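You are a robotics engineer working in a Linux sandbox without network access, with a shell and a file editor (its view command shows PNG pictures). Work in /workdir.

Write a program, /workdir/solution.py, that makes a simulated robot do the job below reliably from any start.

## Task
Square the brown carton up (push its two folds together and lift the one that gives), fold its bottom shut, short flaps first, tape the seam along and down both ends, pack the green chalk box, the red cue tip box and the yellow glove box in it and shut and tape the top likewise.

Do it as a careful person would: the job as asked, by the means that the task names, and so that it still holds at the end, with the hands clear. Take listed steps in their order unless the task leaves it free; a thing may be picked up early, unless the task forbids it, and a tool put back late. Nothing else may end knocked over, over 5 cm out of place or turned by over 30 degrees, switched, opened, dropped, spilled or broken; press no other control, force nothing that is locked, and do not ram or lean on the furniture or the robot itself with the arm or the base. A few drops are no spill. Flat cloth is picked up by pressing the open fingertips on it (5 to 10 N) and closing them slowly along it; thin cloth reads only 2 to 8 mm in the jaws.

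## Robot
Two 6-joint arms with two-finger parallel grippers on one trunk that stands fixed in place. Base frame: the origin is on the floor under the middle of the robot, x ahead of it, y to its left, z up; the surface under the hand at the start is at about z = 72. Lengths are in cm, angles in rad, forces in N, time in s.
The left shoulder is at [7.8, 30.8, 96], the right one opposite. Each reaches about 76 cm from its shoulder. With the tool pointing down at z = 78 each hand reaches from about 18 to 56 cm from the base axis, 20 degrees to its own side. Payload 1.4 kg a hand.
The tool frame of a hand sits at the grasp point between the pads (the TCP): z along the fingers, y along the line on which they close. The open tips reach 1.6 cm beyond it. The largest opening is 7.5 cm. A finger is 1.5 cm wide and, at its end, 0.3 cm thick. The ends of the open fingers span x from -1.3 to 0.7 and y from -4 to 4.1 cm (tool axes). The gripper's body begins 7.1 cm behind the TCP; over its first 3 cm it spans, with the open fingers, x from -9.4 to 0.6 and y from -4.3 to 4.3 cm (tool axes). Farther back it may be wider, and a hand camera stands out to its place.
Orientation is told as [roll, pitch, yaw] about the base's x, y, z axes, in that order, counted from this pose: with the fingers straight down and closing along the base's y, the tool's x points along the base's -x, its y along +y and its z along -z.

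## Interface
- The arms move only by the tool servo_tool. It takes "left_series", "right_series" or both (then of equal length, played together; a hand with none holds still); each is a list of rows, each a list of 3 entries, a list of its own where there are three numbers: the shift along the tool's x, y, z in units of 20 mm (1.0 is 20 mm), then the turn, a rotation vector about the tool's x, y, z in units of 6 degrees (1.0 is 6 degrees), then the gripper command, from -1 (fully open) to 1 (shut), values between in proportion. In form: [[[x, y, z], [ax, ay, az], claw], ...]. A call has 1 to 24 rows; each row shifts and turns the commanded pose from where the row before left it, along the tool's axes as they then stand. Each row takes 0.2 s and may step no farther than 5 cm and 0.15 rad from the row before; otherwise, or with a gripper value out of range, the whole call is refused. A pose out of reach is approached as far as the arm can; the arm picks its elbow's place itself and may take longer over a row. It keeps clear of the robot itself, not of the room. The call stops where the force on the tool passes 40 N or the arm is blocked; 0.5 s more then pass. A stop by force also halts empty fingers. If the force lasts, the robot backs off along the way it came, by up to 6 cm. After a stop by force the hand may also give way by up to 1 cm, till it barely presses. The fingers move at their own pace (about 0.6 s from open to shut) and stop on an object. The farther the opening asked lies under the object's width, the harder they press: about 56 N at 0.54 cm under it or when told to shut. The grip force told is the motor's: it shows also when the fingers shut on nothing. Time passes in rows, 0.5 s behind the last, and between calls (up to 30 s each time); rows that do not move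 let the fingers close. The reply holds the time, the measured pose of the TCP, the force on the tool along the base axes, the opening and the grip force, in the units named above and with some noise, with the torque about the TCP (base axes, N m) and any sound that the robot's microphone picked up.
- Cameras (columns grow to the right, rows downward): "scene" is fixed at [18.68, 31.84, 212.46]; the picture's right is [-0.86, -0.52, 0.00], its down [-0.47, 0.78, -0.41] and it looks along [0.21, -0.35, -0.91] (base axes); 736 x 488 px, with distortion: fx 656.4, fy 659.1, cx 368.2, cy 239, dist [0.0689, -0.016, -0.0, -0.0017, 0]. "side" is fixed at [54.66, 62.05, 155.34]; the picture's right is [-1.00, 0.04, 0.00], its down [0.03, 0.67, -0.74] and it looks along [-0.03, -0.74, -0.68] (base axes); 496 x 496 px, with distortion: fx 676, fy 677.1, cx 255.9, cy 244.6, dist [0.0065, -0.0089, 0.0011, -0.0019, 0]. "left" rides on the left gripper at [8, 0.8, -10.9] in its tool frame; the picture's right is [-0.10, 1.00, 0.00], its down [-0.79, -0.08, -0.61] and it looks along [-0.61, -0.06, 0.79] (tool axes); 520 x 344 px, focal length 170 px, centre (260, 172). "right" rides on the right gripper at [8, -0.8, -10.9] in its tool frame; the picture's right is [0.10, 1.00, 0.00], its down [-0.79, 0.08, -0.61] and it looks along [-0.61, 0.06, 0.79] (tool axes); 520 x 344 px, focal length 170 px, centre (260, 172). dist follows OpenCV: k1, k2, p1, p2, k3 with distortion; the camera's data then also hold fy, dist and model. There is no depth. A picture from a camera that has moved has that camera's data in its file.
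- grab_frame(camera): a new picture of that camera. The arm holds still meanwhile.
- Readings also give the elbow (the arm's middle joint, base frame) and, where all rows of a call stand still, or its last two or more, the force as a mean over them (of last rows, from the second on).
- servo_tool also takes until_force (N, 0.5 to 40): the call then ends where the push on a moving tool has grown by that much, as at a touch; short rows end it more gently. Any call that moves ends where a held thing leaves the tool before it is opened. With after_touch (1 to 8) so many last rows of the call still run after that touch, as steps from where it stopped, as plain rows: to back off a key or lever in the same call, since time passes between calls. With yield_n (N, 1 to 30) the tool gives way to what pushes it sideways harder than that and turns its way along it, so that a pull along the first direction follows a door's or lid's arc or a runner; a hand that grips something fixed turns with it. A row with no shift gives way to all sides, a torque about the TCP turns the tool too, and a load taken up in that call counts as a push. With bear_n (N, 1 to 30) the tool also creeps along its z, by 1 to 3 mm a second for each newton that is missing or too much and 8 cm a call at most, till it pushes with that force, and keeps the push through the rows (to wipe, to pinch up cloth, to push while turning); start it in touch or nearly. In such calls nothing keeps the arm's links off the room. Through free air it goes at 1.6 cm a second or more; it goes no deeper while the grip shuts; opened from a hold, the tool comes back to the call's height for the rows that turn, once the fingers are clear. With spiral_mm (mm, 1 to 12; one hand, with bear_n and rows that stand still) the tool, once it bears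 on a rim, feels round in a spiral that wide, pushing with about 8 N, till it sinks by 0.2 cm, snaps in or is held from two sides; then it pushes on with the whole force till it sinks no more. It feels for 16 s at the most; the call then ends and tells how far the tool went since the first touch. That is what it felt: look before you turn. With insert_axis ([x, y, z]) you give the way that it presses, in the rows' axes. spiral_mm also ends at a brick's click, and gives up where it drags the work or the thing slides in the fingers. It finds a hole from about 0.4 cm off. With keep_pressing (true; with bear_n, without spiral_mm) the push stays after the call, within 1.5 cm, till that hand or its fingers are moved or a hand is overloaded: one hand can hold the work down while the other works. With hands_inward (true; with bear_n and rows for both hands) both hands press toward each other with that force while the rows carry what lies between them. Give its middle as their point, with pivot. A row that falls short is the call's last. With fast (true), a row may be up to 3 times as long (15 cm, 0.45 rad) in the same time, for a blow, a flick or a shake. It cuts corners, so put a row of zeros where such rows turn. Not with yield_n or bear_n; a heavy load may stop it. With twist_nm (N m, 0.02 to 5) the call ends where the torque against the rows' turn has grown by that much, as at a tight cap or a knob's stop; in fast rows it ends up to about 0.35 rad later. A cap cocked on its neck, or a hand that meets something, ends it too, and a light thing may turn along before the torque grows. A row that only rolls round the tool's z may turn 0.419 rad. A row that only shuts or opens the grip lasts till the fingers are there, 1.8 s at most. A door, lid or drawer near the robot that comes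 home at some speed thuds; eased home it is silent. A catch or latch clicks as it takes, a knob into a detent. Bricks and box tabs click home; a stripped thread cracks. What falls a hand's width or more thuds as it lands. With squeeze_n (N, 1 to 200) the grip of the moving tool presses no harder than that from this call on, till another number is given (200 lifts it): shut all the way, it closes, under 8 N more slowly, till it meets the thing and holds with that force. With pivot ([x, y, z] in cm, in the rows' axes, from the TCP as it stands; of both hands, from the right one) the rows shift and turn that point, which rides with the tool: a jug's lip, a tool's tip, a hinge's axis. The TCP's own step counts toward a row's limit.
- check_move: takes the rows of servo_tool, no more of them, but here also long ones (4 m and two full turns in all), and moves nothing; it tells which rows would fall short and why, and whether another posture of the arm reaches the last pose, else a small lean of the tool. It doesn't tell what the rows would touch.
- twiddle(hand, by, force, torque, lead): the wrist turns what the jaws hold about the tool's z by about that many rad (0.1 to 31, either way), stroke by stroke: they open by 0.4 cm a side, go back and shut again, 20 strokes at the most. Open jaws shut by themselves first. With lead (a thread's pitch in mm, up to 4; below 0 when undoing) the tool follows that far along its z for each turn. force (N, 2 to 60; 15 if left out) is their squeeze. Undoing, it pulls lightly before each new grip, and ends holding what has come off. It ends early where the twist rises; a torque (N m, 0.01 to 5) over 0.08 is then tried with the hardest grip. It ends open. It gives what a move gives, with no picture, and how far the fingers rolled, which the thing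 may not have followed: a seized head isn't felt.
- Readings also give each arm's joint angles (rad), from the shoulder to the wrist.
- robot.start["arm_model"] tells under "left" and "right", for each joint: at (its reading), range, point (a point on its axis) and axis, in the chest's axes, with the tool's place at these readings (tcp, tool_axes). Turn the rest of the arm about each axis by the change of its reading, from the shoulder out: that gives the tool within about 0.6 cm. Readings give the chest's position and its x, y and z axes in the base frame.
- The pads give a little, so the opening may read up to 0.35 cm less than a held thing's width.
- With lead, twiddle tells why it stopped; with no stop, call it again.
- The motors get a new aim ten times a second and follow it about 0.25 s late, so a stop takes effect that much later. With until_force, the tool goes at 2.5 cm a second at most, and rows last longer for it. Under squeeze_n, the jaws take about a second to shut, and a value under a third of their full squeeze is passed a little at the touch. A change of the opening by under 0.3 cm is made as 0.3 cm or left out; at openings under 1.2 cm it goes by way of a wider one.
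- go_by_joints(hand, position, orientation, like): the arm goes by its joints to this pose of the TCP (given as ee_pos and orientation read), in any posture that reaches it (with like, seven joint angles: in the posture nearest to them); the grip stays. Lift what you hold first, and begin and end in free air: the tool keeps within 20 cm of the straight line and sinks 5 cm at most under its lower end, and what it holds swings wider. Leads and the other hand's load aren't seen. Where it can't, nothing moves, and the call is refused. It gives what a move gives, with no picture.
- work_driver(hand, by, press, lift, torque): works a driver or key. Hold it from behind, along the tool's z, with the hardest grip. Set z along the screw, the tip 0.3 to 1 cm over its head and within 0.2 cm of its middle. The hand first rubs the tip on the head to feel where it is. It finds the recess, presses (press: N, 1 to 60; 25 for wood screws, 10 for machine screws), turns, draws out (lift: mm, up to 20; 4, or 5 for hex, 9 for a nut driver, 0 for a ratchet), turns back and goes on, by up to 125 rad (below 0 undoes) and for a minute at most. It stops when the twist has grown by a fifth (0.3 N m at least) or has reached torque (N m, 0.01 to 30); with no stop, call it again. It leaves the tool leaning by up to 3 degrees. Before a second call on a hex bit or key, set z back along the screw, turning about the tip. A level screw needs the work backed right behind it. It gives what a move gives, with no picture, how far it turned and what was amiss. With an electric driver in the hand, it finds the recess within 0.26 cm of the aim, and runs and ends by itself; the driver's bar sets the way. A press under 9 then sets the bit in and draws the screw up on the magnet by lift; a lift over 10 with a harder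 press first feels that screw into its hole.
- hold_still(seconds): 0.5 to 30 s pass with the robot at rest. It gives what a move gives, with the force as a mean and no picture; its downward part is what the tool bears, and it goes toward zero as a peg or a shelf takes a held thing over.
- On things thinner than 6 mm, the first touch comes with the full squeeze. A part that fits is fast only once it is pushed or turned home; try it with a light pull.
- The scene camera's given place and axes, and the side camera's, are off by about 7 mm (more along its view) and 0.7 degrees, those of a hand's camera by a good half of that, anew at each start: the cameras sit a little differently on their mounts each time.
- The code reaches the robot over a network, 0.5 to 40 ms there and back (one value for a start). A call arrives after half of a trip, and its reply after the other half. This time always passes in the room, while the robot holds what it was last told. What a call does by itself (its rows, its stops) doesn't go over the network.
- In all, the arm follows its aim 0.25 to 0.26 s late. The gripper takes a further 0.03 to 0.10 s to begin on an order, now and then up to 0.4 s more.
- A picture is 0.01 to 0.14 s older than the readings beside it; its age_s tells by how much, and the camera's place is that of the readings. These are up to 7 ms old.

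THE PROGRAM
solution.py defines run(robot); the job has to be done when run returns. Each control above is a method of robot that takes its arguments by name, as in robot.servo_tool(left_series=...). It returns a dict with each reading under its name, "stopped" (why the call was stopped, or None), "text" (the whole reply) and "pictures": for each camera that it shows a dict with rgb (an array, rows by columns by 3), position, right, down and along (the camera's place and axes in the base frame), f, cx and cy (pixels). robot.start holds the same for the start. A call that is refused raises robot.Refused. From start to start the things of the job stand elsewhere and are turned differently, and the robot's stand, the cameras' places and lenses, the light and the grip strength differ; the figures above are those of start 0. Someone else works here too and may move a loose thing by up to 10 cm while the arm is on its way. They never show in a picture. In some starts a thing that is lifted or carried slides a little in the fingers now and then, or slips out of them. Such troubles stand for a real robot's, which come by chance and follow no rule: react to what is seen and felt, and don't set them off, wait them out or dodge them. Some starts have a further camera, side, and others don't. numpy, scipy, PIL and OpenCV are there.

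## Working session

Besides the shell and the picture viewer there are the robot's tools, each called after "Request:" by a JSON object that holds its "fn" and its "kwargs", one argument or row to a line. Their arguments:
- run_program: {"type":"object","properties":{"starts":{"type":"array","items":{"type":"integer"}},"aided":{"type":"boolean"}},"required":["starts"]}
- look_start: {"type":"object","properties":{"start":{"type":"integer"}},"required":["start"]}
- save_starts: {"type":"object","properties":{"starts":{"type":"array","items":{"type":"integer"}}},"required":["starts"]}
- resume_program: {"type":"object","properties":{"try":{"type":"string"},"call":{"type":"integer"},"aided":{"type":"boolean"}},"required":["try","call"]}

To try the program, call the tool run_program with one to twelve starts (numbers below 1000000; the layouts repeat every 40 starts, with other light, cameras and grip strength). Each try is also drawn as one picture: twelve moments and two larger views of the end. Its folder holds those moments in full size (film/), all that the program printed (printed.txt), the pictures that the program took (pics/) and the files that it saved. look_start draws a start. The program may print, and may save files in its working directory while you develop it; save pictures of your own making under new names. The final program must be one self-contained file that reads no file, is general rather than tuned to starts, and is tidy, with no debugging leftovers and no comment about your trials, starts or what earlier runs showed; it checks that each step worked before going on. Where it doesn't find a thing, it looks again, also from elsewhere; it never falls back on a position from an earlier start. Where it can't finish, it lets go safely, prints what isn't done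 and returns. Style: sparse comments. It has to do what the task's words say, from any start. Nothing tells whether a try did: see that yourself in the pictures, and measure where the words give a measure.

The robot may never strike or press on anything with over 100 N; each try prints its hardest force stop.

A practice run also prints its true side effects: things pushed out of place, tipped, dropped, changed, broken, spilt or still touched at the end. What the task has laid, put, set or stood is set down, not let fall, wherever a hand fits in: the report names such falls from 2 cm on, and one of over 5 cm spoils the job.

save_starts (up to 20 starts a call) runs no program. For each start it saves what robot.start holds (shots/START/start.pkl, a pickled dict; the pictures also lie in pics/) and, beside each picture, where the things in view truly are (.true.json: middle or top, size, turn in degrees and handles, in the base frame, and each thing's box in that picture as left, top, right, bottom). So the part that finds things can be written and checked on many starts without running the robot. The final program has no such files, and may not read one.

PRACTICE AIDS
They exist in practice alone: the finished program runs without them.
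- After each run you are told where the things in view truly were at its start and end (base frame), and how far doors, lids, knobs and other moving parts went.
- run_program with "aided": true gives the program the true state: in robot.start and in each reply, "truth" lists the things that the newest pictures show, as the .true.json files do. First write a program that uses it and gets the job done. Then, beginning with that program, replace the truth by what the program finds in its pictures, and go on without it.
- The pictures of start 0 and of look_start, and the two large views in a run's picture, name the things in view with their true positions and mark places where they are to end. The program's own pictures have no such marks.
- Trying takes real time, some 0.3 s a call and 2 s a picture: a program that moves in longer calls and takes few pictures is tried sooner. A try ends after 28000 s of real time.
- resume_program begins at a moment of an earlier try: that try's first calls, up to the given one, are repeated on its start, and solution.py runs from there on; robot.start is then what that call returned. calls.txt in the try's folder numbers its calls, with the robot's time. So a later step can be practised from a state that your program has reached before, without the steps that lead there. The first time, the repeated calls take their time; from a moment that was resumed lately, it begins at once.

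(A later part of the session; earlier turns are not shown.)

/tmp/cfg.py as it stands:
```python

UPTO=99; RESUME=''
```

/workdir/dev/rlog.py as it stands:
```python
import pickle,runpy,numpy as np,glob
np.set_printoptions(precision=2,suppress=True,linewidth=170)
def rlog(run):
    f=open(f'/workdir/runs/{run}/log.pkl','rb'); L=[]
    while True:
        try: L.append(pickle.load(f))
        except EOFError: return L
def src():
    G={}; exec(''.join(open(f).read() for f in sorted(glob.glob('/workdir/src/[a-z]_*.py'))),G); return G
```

```bash
cd /workdir && cat src/a_geo.py; cat dev/dry.py
```

```text
"""Square up a flat carton, tape its bottom, pack three boxes in it and tape its top."""
import copy
import itertools
import re
from collections import namedtuple
from contextlib import suppress
from functools import partial

import cv2
import numpy as np
from numpy.linalg import norm
from scipy.optimize import minimize
from scipy.sparse import coo_matrix
from scipy.sparse.csgraph import connected_components, dijkstra
from scipy.spatial.transform import Rotation

DEG = np.pi / 180
X, Y, Z = np.eye(3)
TABLE = 72.0
HANDS = ('left', 'right')
OTHER = {'left': 'right', 'right': 'left'}


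class Trouble(Exception):
    """A step has not worked."""


# ---------------------------------------------------------------- geometry

def vec(*values):
    return np.array(values, float)


def unit(v):
    return v / norm(v, axis=-1, keepdims=True)


def wrap(angle, period=360):
    return (angle + period / 2) % period - period / 2


def heading(degrees):
    return tilted(X, Y, degrees)


def bearing(v):
    return np.arctan2(v[..., 1], v[..., 0]) / DEG


def spin(axis, angle):
    i, j = (axis + 1) % 3, (axis + 2) % 3
    M = np.zeros(np.shape(angle) + (3, 3))
    M[..., axis, axis] = 1
    M[..., i, i] = M[..., j, j] = np.cos(angle)
    M[..., j, i] = np.sin(angle)
    M[..., i, j] = -np.sin(angle)
    return M


def turn(axis, degrees):
    return Rotation.from_rotvec(axis * np.asarray(degrees)[..., None] * DEG).as_matrix()


def apply(R, v):
    return (R @ v[..., None])[..., 0]


def tilted(start, toward, degrees):
    angle = np.asarray(degrees)[..., None] * DEG
    return np.cos(angle) * start + np.sin(angle) * toward


def combinations(*choices):
    return [column.ravel() for column in np.meshgrid(*choices, indexing='ij')]


def rotvec(R):
    return Rotation.from_matrix(R).as_rotvec()


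def frame(z, x=None, y=None):
    z = unit(z)
    y = unit(np.cross(z, np.cross(y, z) if x is None else x))
    return np.stack(np.broadcast_arrays(np.cross(y, z), y, z), -1)


def cone(axis, leans, rolls=16):
    """Tool orientations whose z leans from the axis by the given angles, in all directions and rolls."""
    base, found = frame(axis, x=vec(1, .01, .02)), []
    for lean in leans:
        for way in np.linspace(0, 360, max(1, round(24 * np.sin(lean * DEG))), endpoint=False):
            found.append(base @ turn(heading(way), lean) @ spin(2, np.arange(rolls) * 2 * np.pi / rolls))
    return np.concatenate(found)


def tacky(R):
    """Those orientations in which a fingertip bears down with its pad; leaning onto one of its edges, it slides."""
    return R[abs(R[:, 2, 0]) < -.62 * R[:, 2, 2]]


def near(R, most):
    """Orientations within so many degrees of R, and what share of that each is off."""
    grid = np.transpose(combinations(*[np.linspace(-1, 1, 9)] * 3))
    grid = grid[norm(grid, axis=1) <= 1]
    return R @ turn(grid, most), norm(grid, axis=1)


def place(P, R, points):
    return P[..., None, :] + points @ np.swapaxes(R, -1, -2)


def block(middle, a, b, c):
    """A box given by its middle and three half edges."""
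    return np.array([middle, a, b, c], float)


def grown(b, margin):
    return np.vstack([b[0], b[1:] + margin * unit(b[1:])])


SIGNS = np.array([[1, i, j, k] for i in (-1, 1) for j in (-1, 1) for k in (-1, 1)], float)


def distance(points, blocks):
    """From each point to the nearest block; below zero inside one."""
    flat = points.reshape(-1, 3).T.astype(np.float32)
    best = np.full(flat.shape[1], 99, np.float32)
    for b in np.asarray(blocks, np.float32):
        half = norm(b[1:], axis=1, keepdims=True)
        d = abs(b[1:] / half @ (flat - b[0][:, None])) - half
        best = np.minimum(best, np.sqrt((np.maximum(d, 0) ** 2).sum(0)) + np.minimum(d.max(0), 0))
    return best.reshape(points.shape[:-1])


def intrusion(points, blocks, margin=1):
    """How much a set of points reaches into the blocks and a margin round them."""
    return np.maximum(margin - distance(points, blocks), 0).sum(-1)


# ---------------------------------------------------------------- the arms' model

SIDE = {'left': -1, 'right': 1}
BASE = {h: vec(6, -30 * SIDE[h], 96) for h in HANDS}
LOW = vec(-1.6, -1.536, .035, -1.536, .035, -2.059)
HIGH = vec(1.64, 2.059, 3.054, 1.536, 3.107, 2.059)
# Set by the calibration: true less read joint angles, and how far each arm's base lies from its place.
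OFFSET = {h: np.zeros(6) for h in HANDS}
SHIFT = {h: np.zeros(3) for h in HANDS}
STIFFNESS = vec(80, 80, 80, 10, 10, 10)
FRICTION = vec(.42, .9, .65, .7, .6, .6) * DEG
FRICTION_LOADED = vec(.4, 1., 1.2, 1.3, 1.2, 1.3) * DEG
UPPER, FORE, WRIST, TOOL = 26.4, vec(24.5, 0, 6), 7.4, vec(4.4, 0, 16.63)
AHEAD = spin(1, np.pi / 2)
TIP = vec(-.1, 0, 1.6)
PLATE = block(vec(-5.3, 0, 82.6), 20 * X, 42 * Y, 2.3 * Z)
MAST = block(vec(-5.3, 0, 135), 2 * X, 2 * Y, 50 * Z)
TRUNK = [PLATE, MAST] + [block(BASE[h] - 5.6 * Z, 3.3 * X, 3.3 * Y, 10 * Z) for h in HANDS]
TOP = block(vec(0, 0, TABLE - 50), 300 * X, 300 * Y, 50 * Z)

# Balls (x, y, z, radius) round the robot's parts.
HAND_BALLS = vec([0, 0, 0, 1.2], [-1.5, 0, -3.5, 2.5], [-2, 2, -8, 2.6], [-2, -2, -8, 2.6], [-7, 2, -8, 2.6],
                 [-7, -2, -8, 2.6], [-4.4, 0, -12.5, 3.2], [8, 0, -10.9, 2.6], [4, 0, -10, 2.6])
JAW_BALLS = vec([-.4, 0, .3, 1], [-.3, 1.6, -5.6, 1], [-8.4, 1.4, -6, 1.2])
FORE_BALLS = vec([0, 0, 0, 5.5], [3.5, 0, 3.5, 4.6], [10, 0, 5.5, 4.6], [15, 0, 6.5, 4], [19.5, 0, 7, 4],
                 [24.5, 0, 6, 5.5])
WRIST_BALLS = vec([3.7, 0, 4.4, 3.9], [7.7, 0, 6.8, 3.7], [7, 0, -.3, 3.4])
UPPER_BALLS = vec([0, 0, -8, 4], [0, 0, -15, 4])
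GUARD_FINGER = vec([-.4, 0, .3, 0], [-.3, .5, -2.7, 0], [-.3, 1.6, -5.6, 0], [-4.8, 1.6, -5.5, 0], [-8.4, 1.4, -6, 0])
GUARD_BODY = vec([-7.9, 3.1, -7.8, 0], [-.7, 2.9, -7.2, 0], [-3.6, 3, -8.1, 0], [8.9, .9, -12.3, 0], [3, .7, -12.6, 0],
                 [-4.4, 0, -16.63, 2.2])
BODY_BALLS = vec(*([x, y, -8.6, 1.6] for x in (-7.9, -4.4, -.9) for y in (-2.8, 0, 2.8)), [-4.4, 0, -12.5, 3.3],
                 [8, .6, -11.2, 1.8], [8, -.6, -11.2, 1.8], [5.3, 0, -11.2, 1], [2.6, 0, -11.2, 1])
FINGER_BALLS = vec([.3, .15, 1.3, .3], [-.7, .15, 1.3, .3], [.2, .3, -.4, .4], [0, .45, -2.2, .55], [0, .55, -4, .65],
                   [0, .65, -5.8, .75], [-1.9, .3, 0, .4], [-3.2, .4, -1.4, .5], [-4.5, .45, -2.7, .55],
                   [-6.5, .55, -3.6, .65], [-8.7, .6, -4.6, .7], [-8.7, .65, -6.3, .75])
NOTHING = np.zeros((0, 4))

Chain = namedtuple('Chain', 'P R turret upper fore wrist shoulder elbow bend cuff')


def chain(h, Q):
    g, q = SIDE[h], np.moveaxis(Q, -1, 0)
    turret, pitch = spin(2, g * q[0]), q[1] + q[2] - np.pi / 2
    upper, fore, wrist = (turret @ spin(1, a) for a in (q[1], pitch, pitch + q[3]))
    shoulder = BASE[h] + SHIFT[h] + 2 * turret[..., 0]
    elbow = shoulder + UPPER * upper[..., 2]
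    bend = elbow + fore @ FORE
    cuff = bend + WRIST * wrist[..., 0]
    R = wrist @ spin(2, -g * (q[4] - np.pi / 2)) @ spin(0, g * q[5]) @ AHEAD
    return Chain(cuff + R @ TOOL, R, turret, upper, fore, wrist, shoulder, elbow, bend, cuff)


def slack(h, Q):
    return np.minimum(Q - OFFSET[h] - LOW, HIGH - Q + OFFSET[h]).min(-1)


def limited(h, Q, margin=0):
    return np.clip(Q, LOW + OFFSET[h] + margin, HIGH + OFFSET[h] - margin)


def joints(h, P, R):
    """Inverse kinematics: the joint angles, and the margin (rad) to their limits and to full stretch."""
    g, fore = SIDE[h], norm(FORE)
    W = P - R @ TOOL - BASE[h] - SHIFT[h]
    swing = np.arctan2(W[..., 1], W[..., 0])
    N = spin(2, -swing) @ R @ AHEAD.T
    yaw, roll = np.arcsin(np.clip(N[..., 1, 0], -1, 1)), np.arctan2(-N[..., 1, 2], N[..., 1, 1])
    pitch = (np.arctan2(-N[..., 2, 0], N[..., 0, 0]) + 2) % (2 * np.pi) - 2
    r, z = np.hypot(W[..., 0], W[..., 1]) - 2 - WRIST * np.cos(pitch), W[..., 2] + WRIST * np.sin(pitch)
    span = np.hypot(r, z)
    knee = np.arccos(np.clip((span ** 2 - UPPER ** 2 - fore ** 2) / (2 * UPPER * fore), -1, 1))
    lift = np.arctan2(r, z) - np.arctan2(fore * np.sin(knee), UPPER + fore * np.cos(knee))
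    knee = knee + np.arctan2(FORE[2], FORE[0])
    Q = np.stack([g * swing, lift, knee, pitch - lift - knee + np.pi / 2, np.pi / 2 - g * yaw, g * roll], -1)
    return Q, np.minimum(slack(h, Q), (UPPER + fore - span) / 8)


def spring(h, c, force, moment=0):
    """How far the soft joints must be led ahead for the tool to exert a force and a moment about the TCP."""
    y = c.turret[..., 1]
    axes = np.stack([SIDE[h] * c.turret[..., 2], y, y, y, -SIDE[h] * c.wrist[..., 2], SIDE[h] * c.R[..., 2]], -2)
    arms = c.P[..., None, :] - np.stack([BASE[h] + 0 * c.P, c.shoulder, c.elbow, c.bend, c.cuff, c.cuff], -2)
    torques = np.cross(arms / 100, force[..., None, :]) + (moment + 0 * force)[..., None, :]
    return (axes * torques).sum(-1) / STIFFNESS


def balls(P, R, local):
    centres = place(P, R, local[:, :3])
    return np.concatenate([centres, np.broadcast_to(local[:, 3:], centres.shape[:-1] + (1,))], -1)


def links(c):
    return np.concatenate([balls(c.elbow, c.fore, FORE_BALLS), balls(c.bend, c.wrist, WRIST_BALLS),
                           balls(c.elbow, c.upper, UPPER_BALLS)], -2)


def hull(c, opening=0, held=NOTHING):
    jaw = JAW_BALLS + [0, opening / 2, 0, 0]
    return np.concatenate([balls(c.P, c.R, np.vstack([HAND_BALLS, jaw, jaw * [1, -1, 1, 1], held])), links(c)], -2)


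def skin(c, opening, held=NOTHING):
    finger = FINGER_BALLS + [0, opening / 2, 0, 0]
    return balls(c.P, c.R, np.vstack([finger, finger * [1, -1, 1, 1], BODY_BALLS, held]))


def room(B, blocks):
    return (distance(B[..., :3], blocks) - B[..., 3]).min(-1)


def apart(A, B):
    gaps = norm(A[..., :, None, :3] - B[..., None, :, :3], axis=-1) - A[..., :, None, 3] - B[..., None, :, 3]
    return gaps.min((-1, -2))


def guard(h, Q, opening):
    """The room left before the robot, going by its readings, refuses to come nearer to its own trunk."""
    c, half = chain(h, Q - OFFSET[h]), np.vstack([GUARD_FINGER + [0, opening / 2, 0, 0], GUARD_BODY])
    hand = balls(c.P - SHIFT[h], c.R, np.vstack([half, half[:-1] * [1, -1, 1, 1]]))
    return np.minimum(room(hand, TRUNK), distance(c.bend - SHIFT[h], [PLATE, MAST]) - 3.3) - 3.6


def tcp(point, R, push=None):
    """The TCP that puts the fingertips at a point; with a push, the corner of them that leads."""
    if push is None:
        return point - R @ TIP
    lead = np.clip(4 * apply(np.swapaxes(R, -1, -2), unit(push)), -1, 1) * [.75, .3, 0]
    return point - apply(R, lead + TIP)


TIP_EDGES = np.array([[x, y * (.3 + .15 * up), 1.6 - up] for up in np.arange(0, 4, .15) for x in (.6, -.9 - up) for y in (1, -1)])


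def jut(R, face, along, span):
    """How far shut fingers stand out from their tips toward a sheet that ends so far beyond these."""
    points = (TIP_EDGES - TIP) @ np.swapaxes(R, -1, -2)
    return np.where(points @ along < span, -points @ face, 0).max(-1)


def nose(R, push, below):
    """Where shut fingertips meet the edge of a low thing: from the TCP, over their lowest corner, and how vague that is."""
    points = TIP_EDGES @ np.swapaxes(R, -1, -2)
    height = points[..., 2] - points[..., 2].min(-1, keepdims=True)
    weight = np.exp(points @ push / .025) * (height < below)
    weight /= weight.sum(-1, keepdims=True)
    mean = (weight * height).sum(-1)
    return (weight[..., None] * points).sum(-2), mean, np.sqrt((weight * (height - mean[..., None]) ** 2).sum(-1))


Stage = namedtuple('Stage', 'P R blocks opening force held', defaults=(0, 0 * Z, NOTHING))
Options = namedtuple('Options', 'index room cost hulls')


def worth(spare):
    return np.minimum(spare, 2.5) + 30 * np.minimum(spare - .3, 0)


def rate(h, stages, cost=0, keep=60):
    """Rank candidate hand poses (the first axis of each stage) by cost and by the least room they leave."""
    n = max(len(s.P) if s.P.ndim > 1 else 1 for s in stages)
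    found = [joints(h, np.broadcast_to(s.P, (n, 3)), np.broadcast_to(s.R, (n, 3, 3))) for s in stages]
    index, cost = np.arange(n), cost + np.zeros(n)
    spare = np.minimum(3, 10 * np.min([margin for _, margin in found], 0))

    def prune(most):
        order = np.argsort(cost[index] - worth(spare))[:most]
        order = order[spare[order] > min(0, spare[order].max() - .5)]
        return index[order], spare[order]

    led = []
    index, spare = prune(n)
    for s, (Q, _) in zip(stages, found):
        led.append(Q.copy())
        if s.force.any():
            led[-1][index] += spring(h, chain(h, Q[index]), s.force)
            spare = np.minimum(spare, np.minimum(10 * slack(h, led[-1][index]), guard(h, led[-1][index], s.opening)) + .5)
        spare = np.minimum(spare, guard(h, Q[index], s.opening))
    for s, (Q, _) in zip(stages, found):
        index, spare = prune(1500)
        c = chain(h, Q[index])
        spare = np.minimum(spare, np.minimum(room(links(c), s.blocks), 3 * room(skin(c, s.opening, s.held), s.blocks)))
    index, spare = prune(keep)
    return Options(index, spare, cost[index], [hull(chain(h, Q[index]), s.opening, s.held) for s, Q in zip(stages, led)])


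def pair(first, second, together):
    """The best two options and their room, given which of their stages happen together."""
    gap = np.min([apart(first.hulls[i][:, None], second.hulls[j][None]) for i, j in together], 0)
    a, b = first.room[:, None], second.room[None]
    spare = np.minimum(gap - 1, np.minimum(a, b))
    value = worth(spare) + .1 * (a + b) + .03 * np.minimum(gap, 8) - first.cost[:, None] - second.cost
    i, j = np.unravel_index(value.argmax(), value.shape)
    return first.index[i], second.index[j], spare[i, j]
"""dry.py starts...: the job on a kinematic robot; perception returns what the steps expect"""
import sys,time,traceback,os; sys.path.insert(0,'/workdir/dev')
os.environ['OMP_NUM_THREADS']=os.environ['OPENBLAS_NUM_THREADS']='1'
from rlog import src
import util,numpy as np,pickle
G=src(); globals().update(G)
class Fake:
    class Refused(Exception): pass
    def __init__(s,n):
        st,s.T=util.load(n); s.start=st; s.t=0; s.calls=0; s.warn={}; s.tag=''
        s.q={h:np.delete(st[h+'_joint angles'],2) for h in HANDS}; s.c={h:chain(h,s.q[h])[:2] for h in HANDS}; s.o={h:7.5 for h in HANDS}
    def read(s):
        r=dict(t=round(s.t,1),stopped=None,text='')
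        for h in HANDS:
            a=s.job.arms; r.update({h+'_joint angles':np.insert(s.q[h],2,0),h+'_opening':s.o[h]})
        return r
    def servo_tool(s,left_series=None,right_series=None,**k):
        S={h:v for h,v in (('left',left_series),('right',right_series)) if v}; s.calls+=1
        for i in range(len(next(iter(S.values())))):
            for h,v in S.items():
                d,a,c=map(np.array,v[i]); p,R=s.c[h]
                assert norm(d)*2<5 and norm(a)*6*DEG<.15,('row too long',h,i,d,a)
                s.c[h]=(p+R@d*2,R@Rotation.from_rotvec(a*6*DEG).as_matrix()); s.o[h]=float((1-c)*3.75); s.q[h],m=joints(h,*s.c[h])
                if s.o[h]==0 and k.get('squeeze_n') in (15,200): s.o[h]=5 if k['squeeze_n']==15 else 2
                for n,x in (('limit',10*m+.1),('guard',guard(h,s.q[h],s.o[h])+.5)):
                    if x<0: key=s.tag+' '+h[0]+n; s.warn[key]=min(s.warn.get(key,0),round(float(x),1))
            x=apart(*[hull(chain(h,s.q[h])) for h in HANDS]); s.t+=.2
            if x<.3: key=s.tag+' arms'; s.warn[key]=min(s.warn.get(key,9),round(float(x),1))
        s.t+=.5; return s.read()
    def hold_still(s,seconds): s.t+=seconds; return s.read()
G['print']=lambda *a:Fake.now.log.append('!'+str(a[-1])[:14].replace(' ','_'))
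Arms.angles=lambda s,h: s.aim[h] if h in s.aim else np.delete(s.read[h+'_joint angles'],2)
Arms.reset=lambda s,h,f=Arms.reset:(f(s,h),s.unsure.update({h:False}))
edges=pickle.load(open('/workdir/dev/edges.pkl','rb'))
def survey(b):
    r=b.arms.robot; T=r.T; c,e,t=util.flat(T); b.carton.x=vec(*c[:2],bearing(e),2); g=T['red tape gun']
    b.gun.x=vec(*(vec(*g['centre'])+spin(2,g['yaw']*DEG)@[3.75,.85,0])[:2],g['yaw'])
    for box in b.boxes: o=[v for k,v in T.items() if k.startswith(box.paint) and k.endswith('box')][0]; box.x=vec(*o['centre'][:2],o['yaw'])
    for h in HANDS: b.arms.glide(**{h:[TOUR[h][-1]]})
    b.corner,away=edges[r.n]; L=T.get('carton leaflet'); tent=[]
    L=L or dict(yaw=-135,centre=b.corner+57*away+38*np.cross(away,Z))
    if L:
        w=heading(L['yaw']+90); al=np.cross(Z,w); mid=vec(*L['centre'][:2],TABLE)-9.64*w; slope=13.25*Z+4.82*w; back=4*unit(np.cross(slope,al)); back*=np.sign(back@w)
        tent=[block(mid+slope+back,22*al,slope,back),block(mid+15*w+13.25*Z,22*al,5*w,13.25*Z)]
    b.furnish(away,tent); b.loose=[b.carton,b.gun,*b.boxes]; b.fence()
Bench.survey=survey
def glance(b,thing,*a): b.arms.robot.pics+=3; return 0
Bench.glance=glance
def perform(job,thing,planner,f=Job.perform):
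    def p():
        plan=planner(); r=job.arms.robot; name=plan.act.__qualname__.split('.')[0]; r.tag=name
        r.log.append('%s%s:%.1f'%(name[:5] if 'fold' not in name[:4] else name[8:13],thing.name[0] if isinstance(thing,Box) else '',plan.room)); return plan
    return f(job,thing,p)
Job.perform=perform
def one(n,upto=99):
    r=Fake.now=Fake(n); r.n=n; r.log=[]; r.pics=0; job=r.job=Job(r); t=time.time(); ok='ok'
    for i,(name,step) in enumerate(job.steps()[:upto]):
        r.tag=name
        try: step()
        except Trouble as e: ok='FAIL %s: %s'%(name,e); break
        except Exception: ok='CRASH '+name+traceback.format_exc()[-600:]; break
    print(n,ok,'t%.0f pics%d cpu%.0f'%(r.t,r.pics,time.time()-t),' '.join(r.log)[-330:],r.warn or '',flush=True); return job
if __name__=='__main__':
    for n in sys.argv[1:]: one(int(n),int(os.environ.get('UPTO',99)))
```

```bash
cd /workdir && cat dev/ed.py dev/all.sh dev/mk.sh dev/tail.py && grep -l "left the tool" runs/*/trace.txt | wc -l; grep -h "left the tool" runs/0[6-9]*/trace.txt | cut -c1-200 | tail -20
```

```text
def path(p): return '/workdir/'+p if '.' in p else '/workdir/src/'+p+'.py'
def sub(p,*pairs):
    p=path(p); s=open(p).read()
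    for a,b in zip(pairs[::2],pairs[1::2]):
        assert a in s,(p,a); s=s.replace(a,b)
    open(p,'w').write(s)
def between(p,a,b,new):
    p=path(p); s=open(p).read(); i=s.index(a); j=s.index(b,i) if b else len(s); open(p,'w').write(s[:i]+new+s[j:])
#!/bin/bash
# all.sh UPTO starts... : dry runs on both cpus
cd /workdir; export UPTO=$1; shift; printf '%s\n' "$@" | xargs -P2 -n1 dev/py dev/dry.py 2>&1 | sort -n
#!/bin/bash
# mk.sh [UPTO] [RESUME run] : build solution.py with the dev tail
cd /workdir; echo -e "\nUPTO=${1:-99}; RESUME='${2:-}'" > /tmp/cfg.py; python3 dev/build.py dev/tail.py /tmp/cfg.py "${@:3}"; python3 -m py_compile solution.py


# ================================================================ dev tail: trace, truth comparison, checkpoints
import pickle,time,os,glob,traceback
np.set_printoptions(precision=1,suppress=True,linewidth=200)
GL=globals()
def fm(x): return '['+' '.join('%.1f'%v for v in np.ravel(x))+']'
class Logged:
    def __init__(s,r):
        s.r=r; s.start=r.start; s.Refused=r.Refused; s.n=0; s.t=r.start.get('t',0); s.f=open('log.pkl','wb'); s.tr=open('trace.txt','w'); s.T={}; s.see(r.start); s.shots=[]
    def say(s,*a): print('%4d %5.0f'%(s.n,s.t),*a,file=s.tr,flush=True)
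    def see(s,r):
        t=r.get('truth') or []
        for o in (t['things'] if isinstance(t,dict) else t): s.T[o['name']]=dict(o,call=s.n)
    def dump(s,*a): pickle.dump(a,s.f); s.f.flush()
    def __getattr__(s,name):
        def call(**k):
            r=getattr(s.r,name)(**k); s.n+=1; s.see(r); s.t=r.get('t',s.t)
            s.dump(s.n,name,k,{a:b for a,b in r.items() if a not in('pictures','truth','text')})
            odd=[(key,v) for key,v in r.items() if 'out of reach' in key or key in('stopped','heard') and v]
            if odd: s.say('     !',str(odd)[:260])
            return r
        return call
def true_x(thing,T):
    if isinstance(thing,Box):
        o=[v for k,v in T.items() if k.startswith(thing.paint) and k.endswith('box') and k.split()[1] in('chalk','cue','glove')][0]
        return vec(*o['centre'][:2],thing.x[2]+wrap(o['yaw']-thing.x[2],180)),'z%.1f tilt%d'%(o['centre'][2]-72,o['tilt']),o['call']
    if isinstance(thing,Gun):
        g=T['red tape gun']; return vec(*(vec(*g['centre'])+spin(2,g['yaw']*DEG)@[3.75,.85,0])[:2],g['yaw']),'z%.1f tilt%d'%(g['centre'][2]-72,g['tilt']),g['call']
    f,b=T['brown carton'],T['brown carton back wall']; now=180-b['now']
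    if isinstance(thing,Lying): return vec(*f['centre'][:2],f['yaw'],now),'tilt%d'%f['tilt'],min(f['call'],b['call'])
    m=(vec(*f['centre'])+b['centre'])/2; phi=thing.x[2]+wrap(f['yaw']-thing.x[2],180); w=vec(*f['centre'])-b['centre']; w*=np.sign(w@heading(phi-90)); a=[np.nan]*4
    for k,o in T.items():
        if k.endswith(('top' if thing.upright else 'bottom')+' flap'):
            d=vec(*o['pivot'])-m
            a[(0 if d@heading(phi)>0 else 1) if k.split()[2] in('left','right') else (2 if d@heading(phi-90)>0 else 3)]=o['now']
    return vec(*m[:2],phi,wrap(bearing(w)-phi+90),*a),'z%.1f tilt%d'%(m[2]-72,f['tilt']),min(f['call'],b['call'])
def versus(L,thing):
    try: x,more,call=true_x(thing,L.T); return 'err %s %s%s'%(fm(thing.x-x),more,' (old %d)'%call if call<L.n-3 else '')
    except Exception as e: return ''
class Saver(pickle.Pickler):
    def persistent_id(s,o):
        if isinstance(o,type) and GL.get(o.__name__) is o and o.__module__==Job.__module__: return o.__name__
        if isinstance(o,Logged): return 'robot'
class Loader(pickle.Unpickler):
    def persistent_load(s,k): return s.robot if k=='robot' else GL[k]
def instrument(L,job):
    def wrapm(cls,name,f): old=getattr(cls,name); setattr(cls,name,lambda *a,**k:f(old,*a,**k))
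    def shoot(old,e,cam):
        v=old(e,cam); v.n=L.n; L.dump(L.n,'view',dict(v.__dict__,rgb=cv2.imencode('.png',v.rgb)[1]),None); return v
    wrapm(Eyes,'shoot',shoot)
    def play(old,a,*x,**k):
        try: return old(a,*x,**k)
        finally: L.dump(L.n,'state',{h:(a.aim[h],a.sent[h],a.drag[h],a.wrench[h],a.angles(h),a.load[h].weight) for h in x[0]},None)
    wrapm(Arms,'play',play)
    fits=[]; oldfit=GL['fit']
    def newfit(*a,**k): r=oldfit(*a,**k); fits.append(r); return r
    GL['fit']=newfit
    def glance(old,b,thing,*a,**k):
        fits.clear(); before=thing.x.copy(); t=time.process_time(); r=old(b,thing,*a,**k)
        L.say('  see',thing.name,'None' if r is None else 'off%.1f'%r,fm(thing.x),versus(L,thing),*('f%.2f/%.1f'%(f.fill,f.seen) for f in (fits if len(fits)<3 else [fits[0],fits[-1]])),'cpu%.1f'%(time.process_time()-t))
        L.dump(L.n,'glance',dict(cls=type(thing).__name__,d=dict(thing.__dict__),before=before,args=a,blocks=b.blocks(thing),white=b.white,T=L.T,OFFSET=dict(OFFSET),SHIFT=dict(SHIFT)),r); return r
    wrapm(Bench,'glance',glance)
    def find(old,b,thing,*a):
        fits.clear(); r=old(b,thing,*a); L.say('  find',thing.name,fm(thing.x),versus(L,thing),'f%.2f/%.1f'%fits[-1][1:3] if fits else ''); return r
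    wrapm(Bench,'find',find)
    def perform(old,j,thing,planner):
        def p():
            t=time.process_time(); plan=planner(); name=plan.act.__qualname__.split('.')[0]; L.say(' plan',name,*plan.ready,'room%.1f cpu%.1f'%(plan.room,time.process_time()-t))
            def act(arms): L.say(' ACT',name); r=plan.act(arms); L.say(' done',name); return r
            act.__qualname__=name; return plan._replace(act=act)
        return old(j,thing,p)
    wrapm(Job,'perform',perform)
    def until(old,j,done,act,*a,**k):
        def act2():
            L.mark()
            try: return act()
            except Trouble as e: L.say(' TROUBLE',e,'@',' < '.join('%s:%d'%(f.name,f.lineno) for f in traceback.extract_tb(e.__traceback__)[::-1] if f.name not in('<lambda>','act2'))[:150]); raise
        return old(j,done,act2,*a,**k)
    wrapm(Job,'until',until)
    def mark():
        with open('ck%04d.pkl'%L.n,'wb') as f: Saver(f).dump(dict(job=job,step=L.step,n=L.n,t=L.t,T=L.T,OFFSET=dict(OFFSET),SHIFT=dict(SHIFT)))
    L.mark=mark
def run(robot):
    L=Logged(robot); L.step=0
    if robot.start.get('t',0)>1:
        def same(f):
            u=Loader(open(f,'rb')); u.robot=L; d=u.load(); return d if abs(d['t']-robot.start['t'])<.3 else None
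        d=next(filter(None,map(same,sorted(glob.glob('/workdir/runs/%s_start%s/ck*.pkl'%(RESUME,os.getcwd().split('start')[-1]))))))
        job=d['job']; L.step=d['step']; L.n=d['n']; L.T={**d['T'],**L.T}; OFFSET.update(d['OFFSET']); SHIFT.update(d['SHIFT'])
    else: job=Job(L)
    instrument(L,job); steps=job.steps(); GL['L']=L
    for i,(name,step) in list(enumerate(steps))[L.step:UPTO]:
        L.step=i; L.say('STEP',i,name); L.mark()
        try: step()
        except Trouble as e:
            L.say('STOPPED',e); print('STOPPED',name,':',str(e)[:150],'t%.0f'%L.t); job.arms.let_go(); return
        except Exception:
            L.say('CRASH',traceback.format_exc()); print('CRASH',name,traceback.format_exc()[-300:]); return
        if i==0: L.say('  corner',fm(job.bench.corner),fm([bearing(job.bench.inward[0])]),'offsets',*(fm(OFFSET[h]/DEG) for h in HANDS),'fixed',len(job.bench.fixed))
    L.step+=1; L.mark(); L.say('END'); print('END t%.0f'%L.t)
11
 141   284      ! [('stopped', 'stopped in row 8 (left hand): the held thing left the tool; the commanded pose is now the measured one')]
 208   402      ! [('stopped', 'stopped in row 4 (right hand): the held thing left the tool; the commanded pose is now the measured one')]
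 155   315      ! [('stopped', 'stopped in row 4 (right hand): the held thing left the tool; the commanded pose is now the measured one')]
 233   406      ! [('stopped', 'stopped in row 4 (right hand): the held thing left the tool; the commanded pose is now the measured one')]
 169   322      ! [('stopped', 'stopped in row 5 (left hand): the held thing left the tool; the commanded pose is now the measured one')]
 527  1032      ! [('stopped', 'stopped in row 5 (left hand): the held thing left the tool; the commanded pose is now the measured one')]
 138   290      ! [('stopped', 'stopped in row 5 (left hand): the held thing left the tool; the commanded pose is now the measured one')]
 306   592      ! [('stopped', 'stopped in row 19 (right hand): the held thing left the tool; the commanded pose is now the measured one')]
 306   592 STOPPED stopped in row 19 (right hand): the held thing left the tool; the commanded pose is now the measured one
 225   469      ! [('stopped', 'stopped in row 5 (left hand): the held thing left the tool; the commanded pose is now the measured one')]
 150   313      ! [('stopped', 'stopped in row 7 (left hand): the held thing left the tool; the commanded pose is now the measured one')]
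 153   316      ! [('stopped', 'stopped in row 4 (right hand): the held thing left the tool; the commanded pose is now the measured one')]
 173   354      ! [('stopped', 'stopped in row 5 (left hand): the held thing left the tool; the commanded pose is now the measured one')]
 185   397      ! [('stopped', 'stopped in row 7 (left hand): the held thing left the tool; the commanded pose is now the measured one')]
 187   400      ! [('stopped', 'stopped in row 2 (right hand): the held thing left the tool; the commanded pose is now the measured one')]
```

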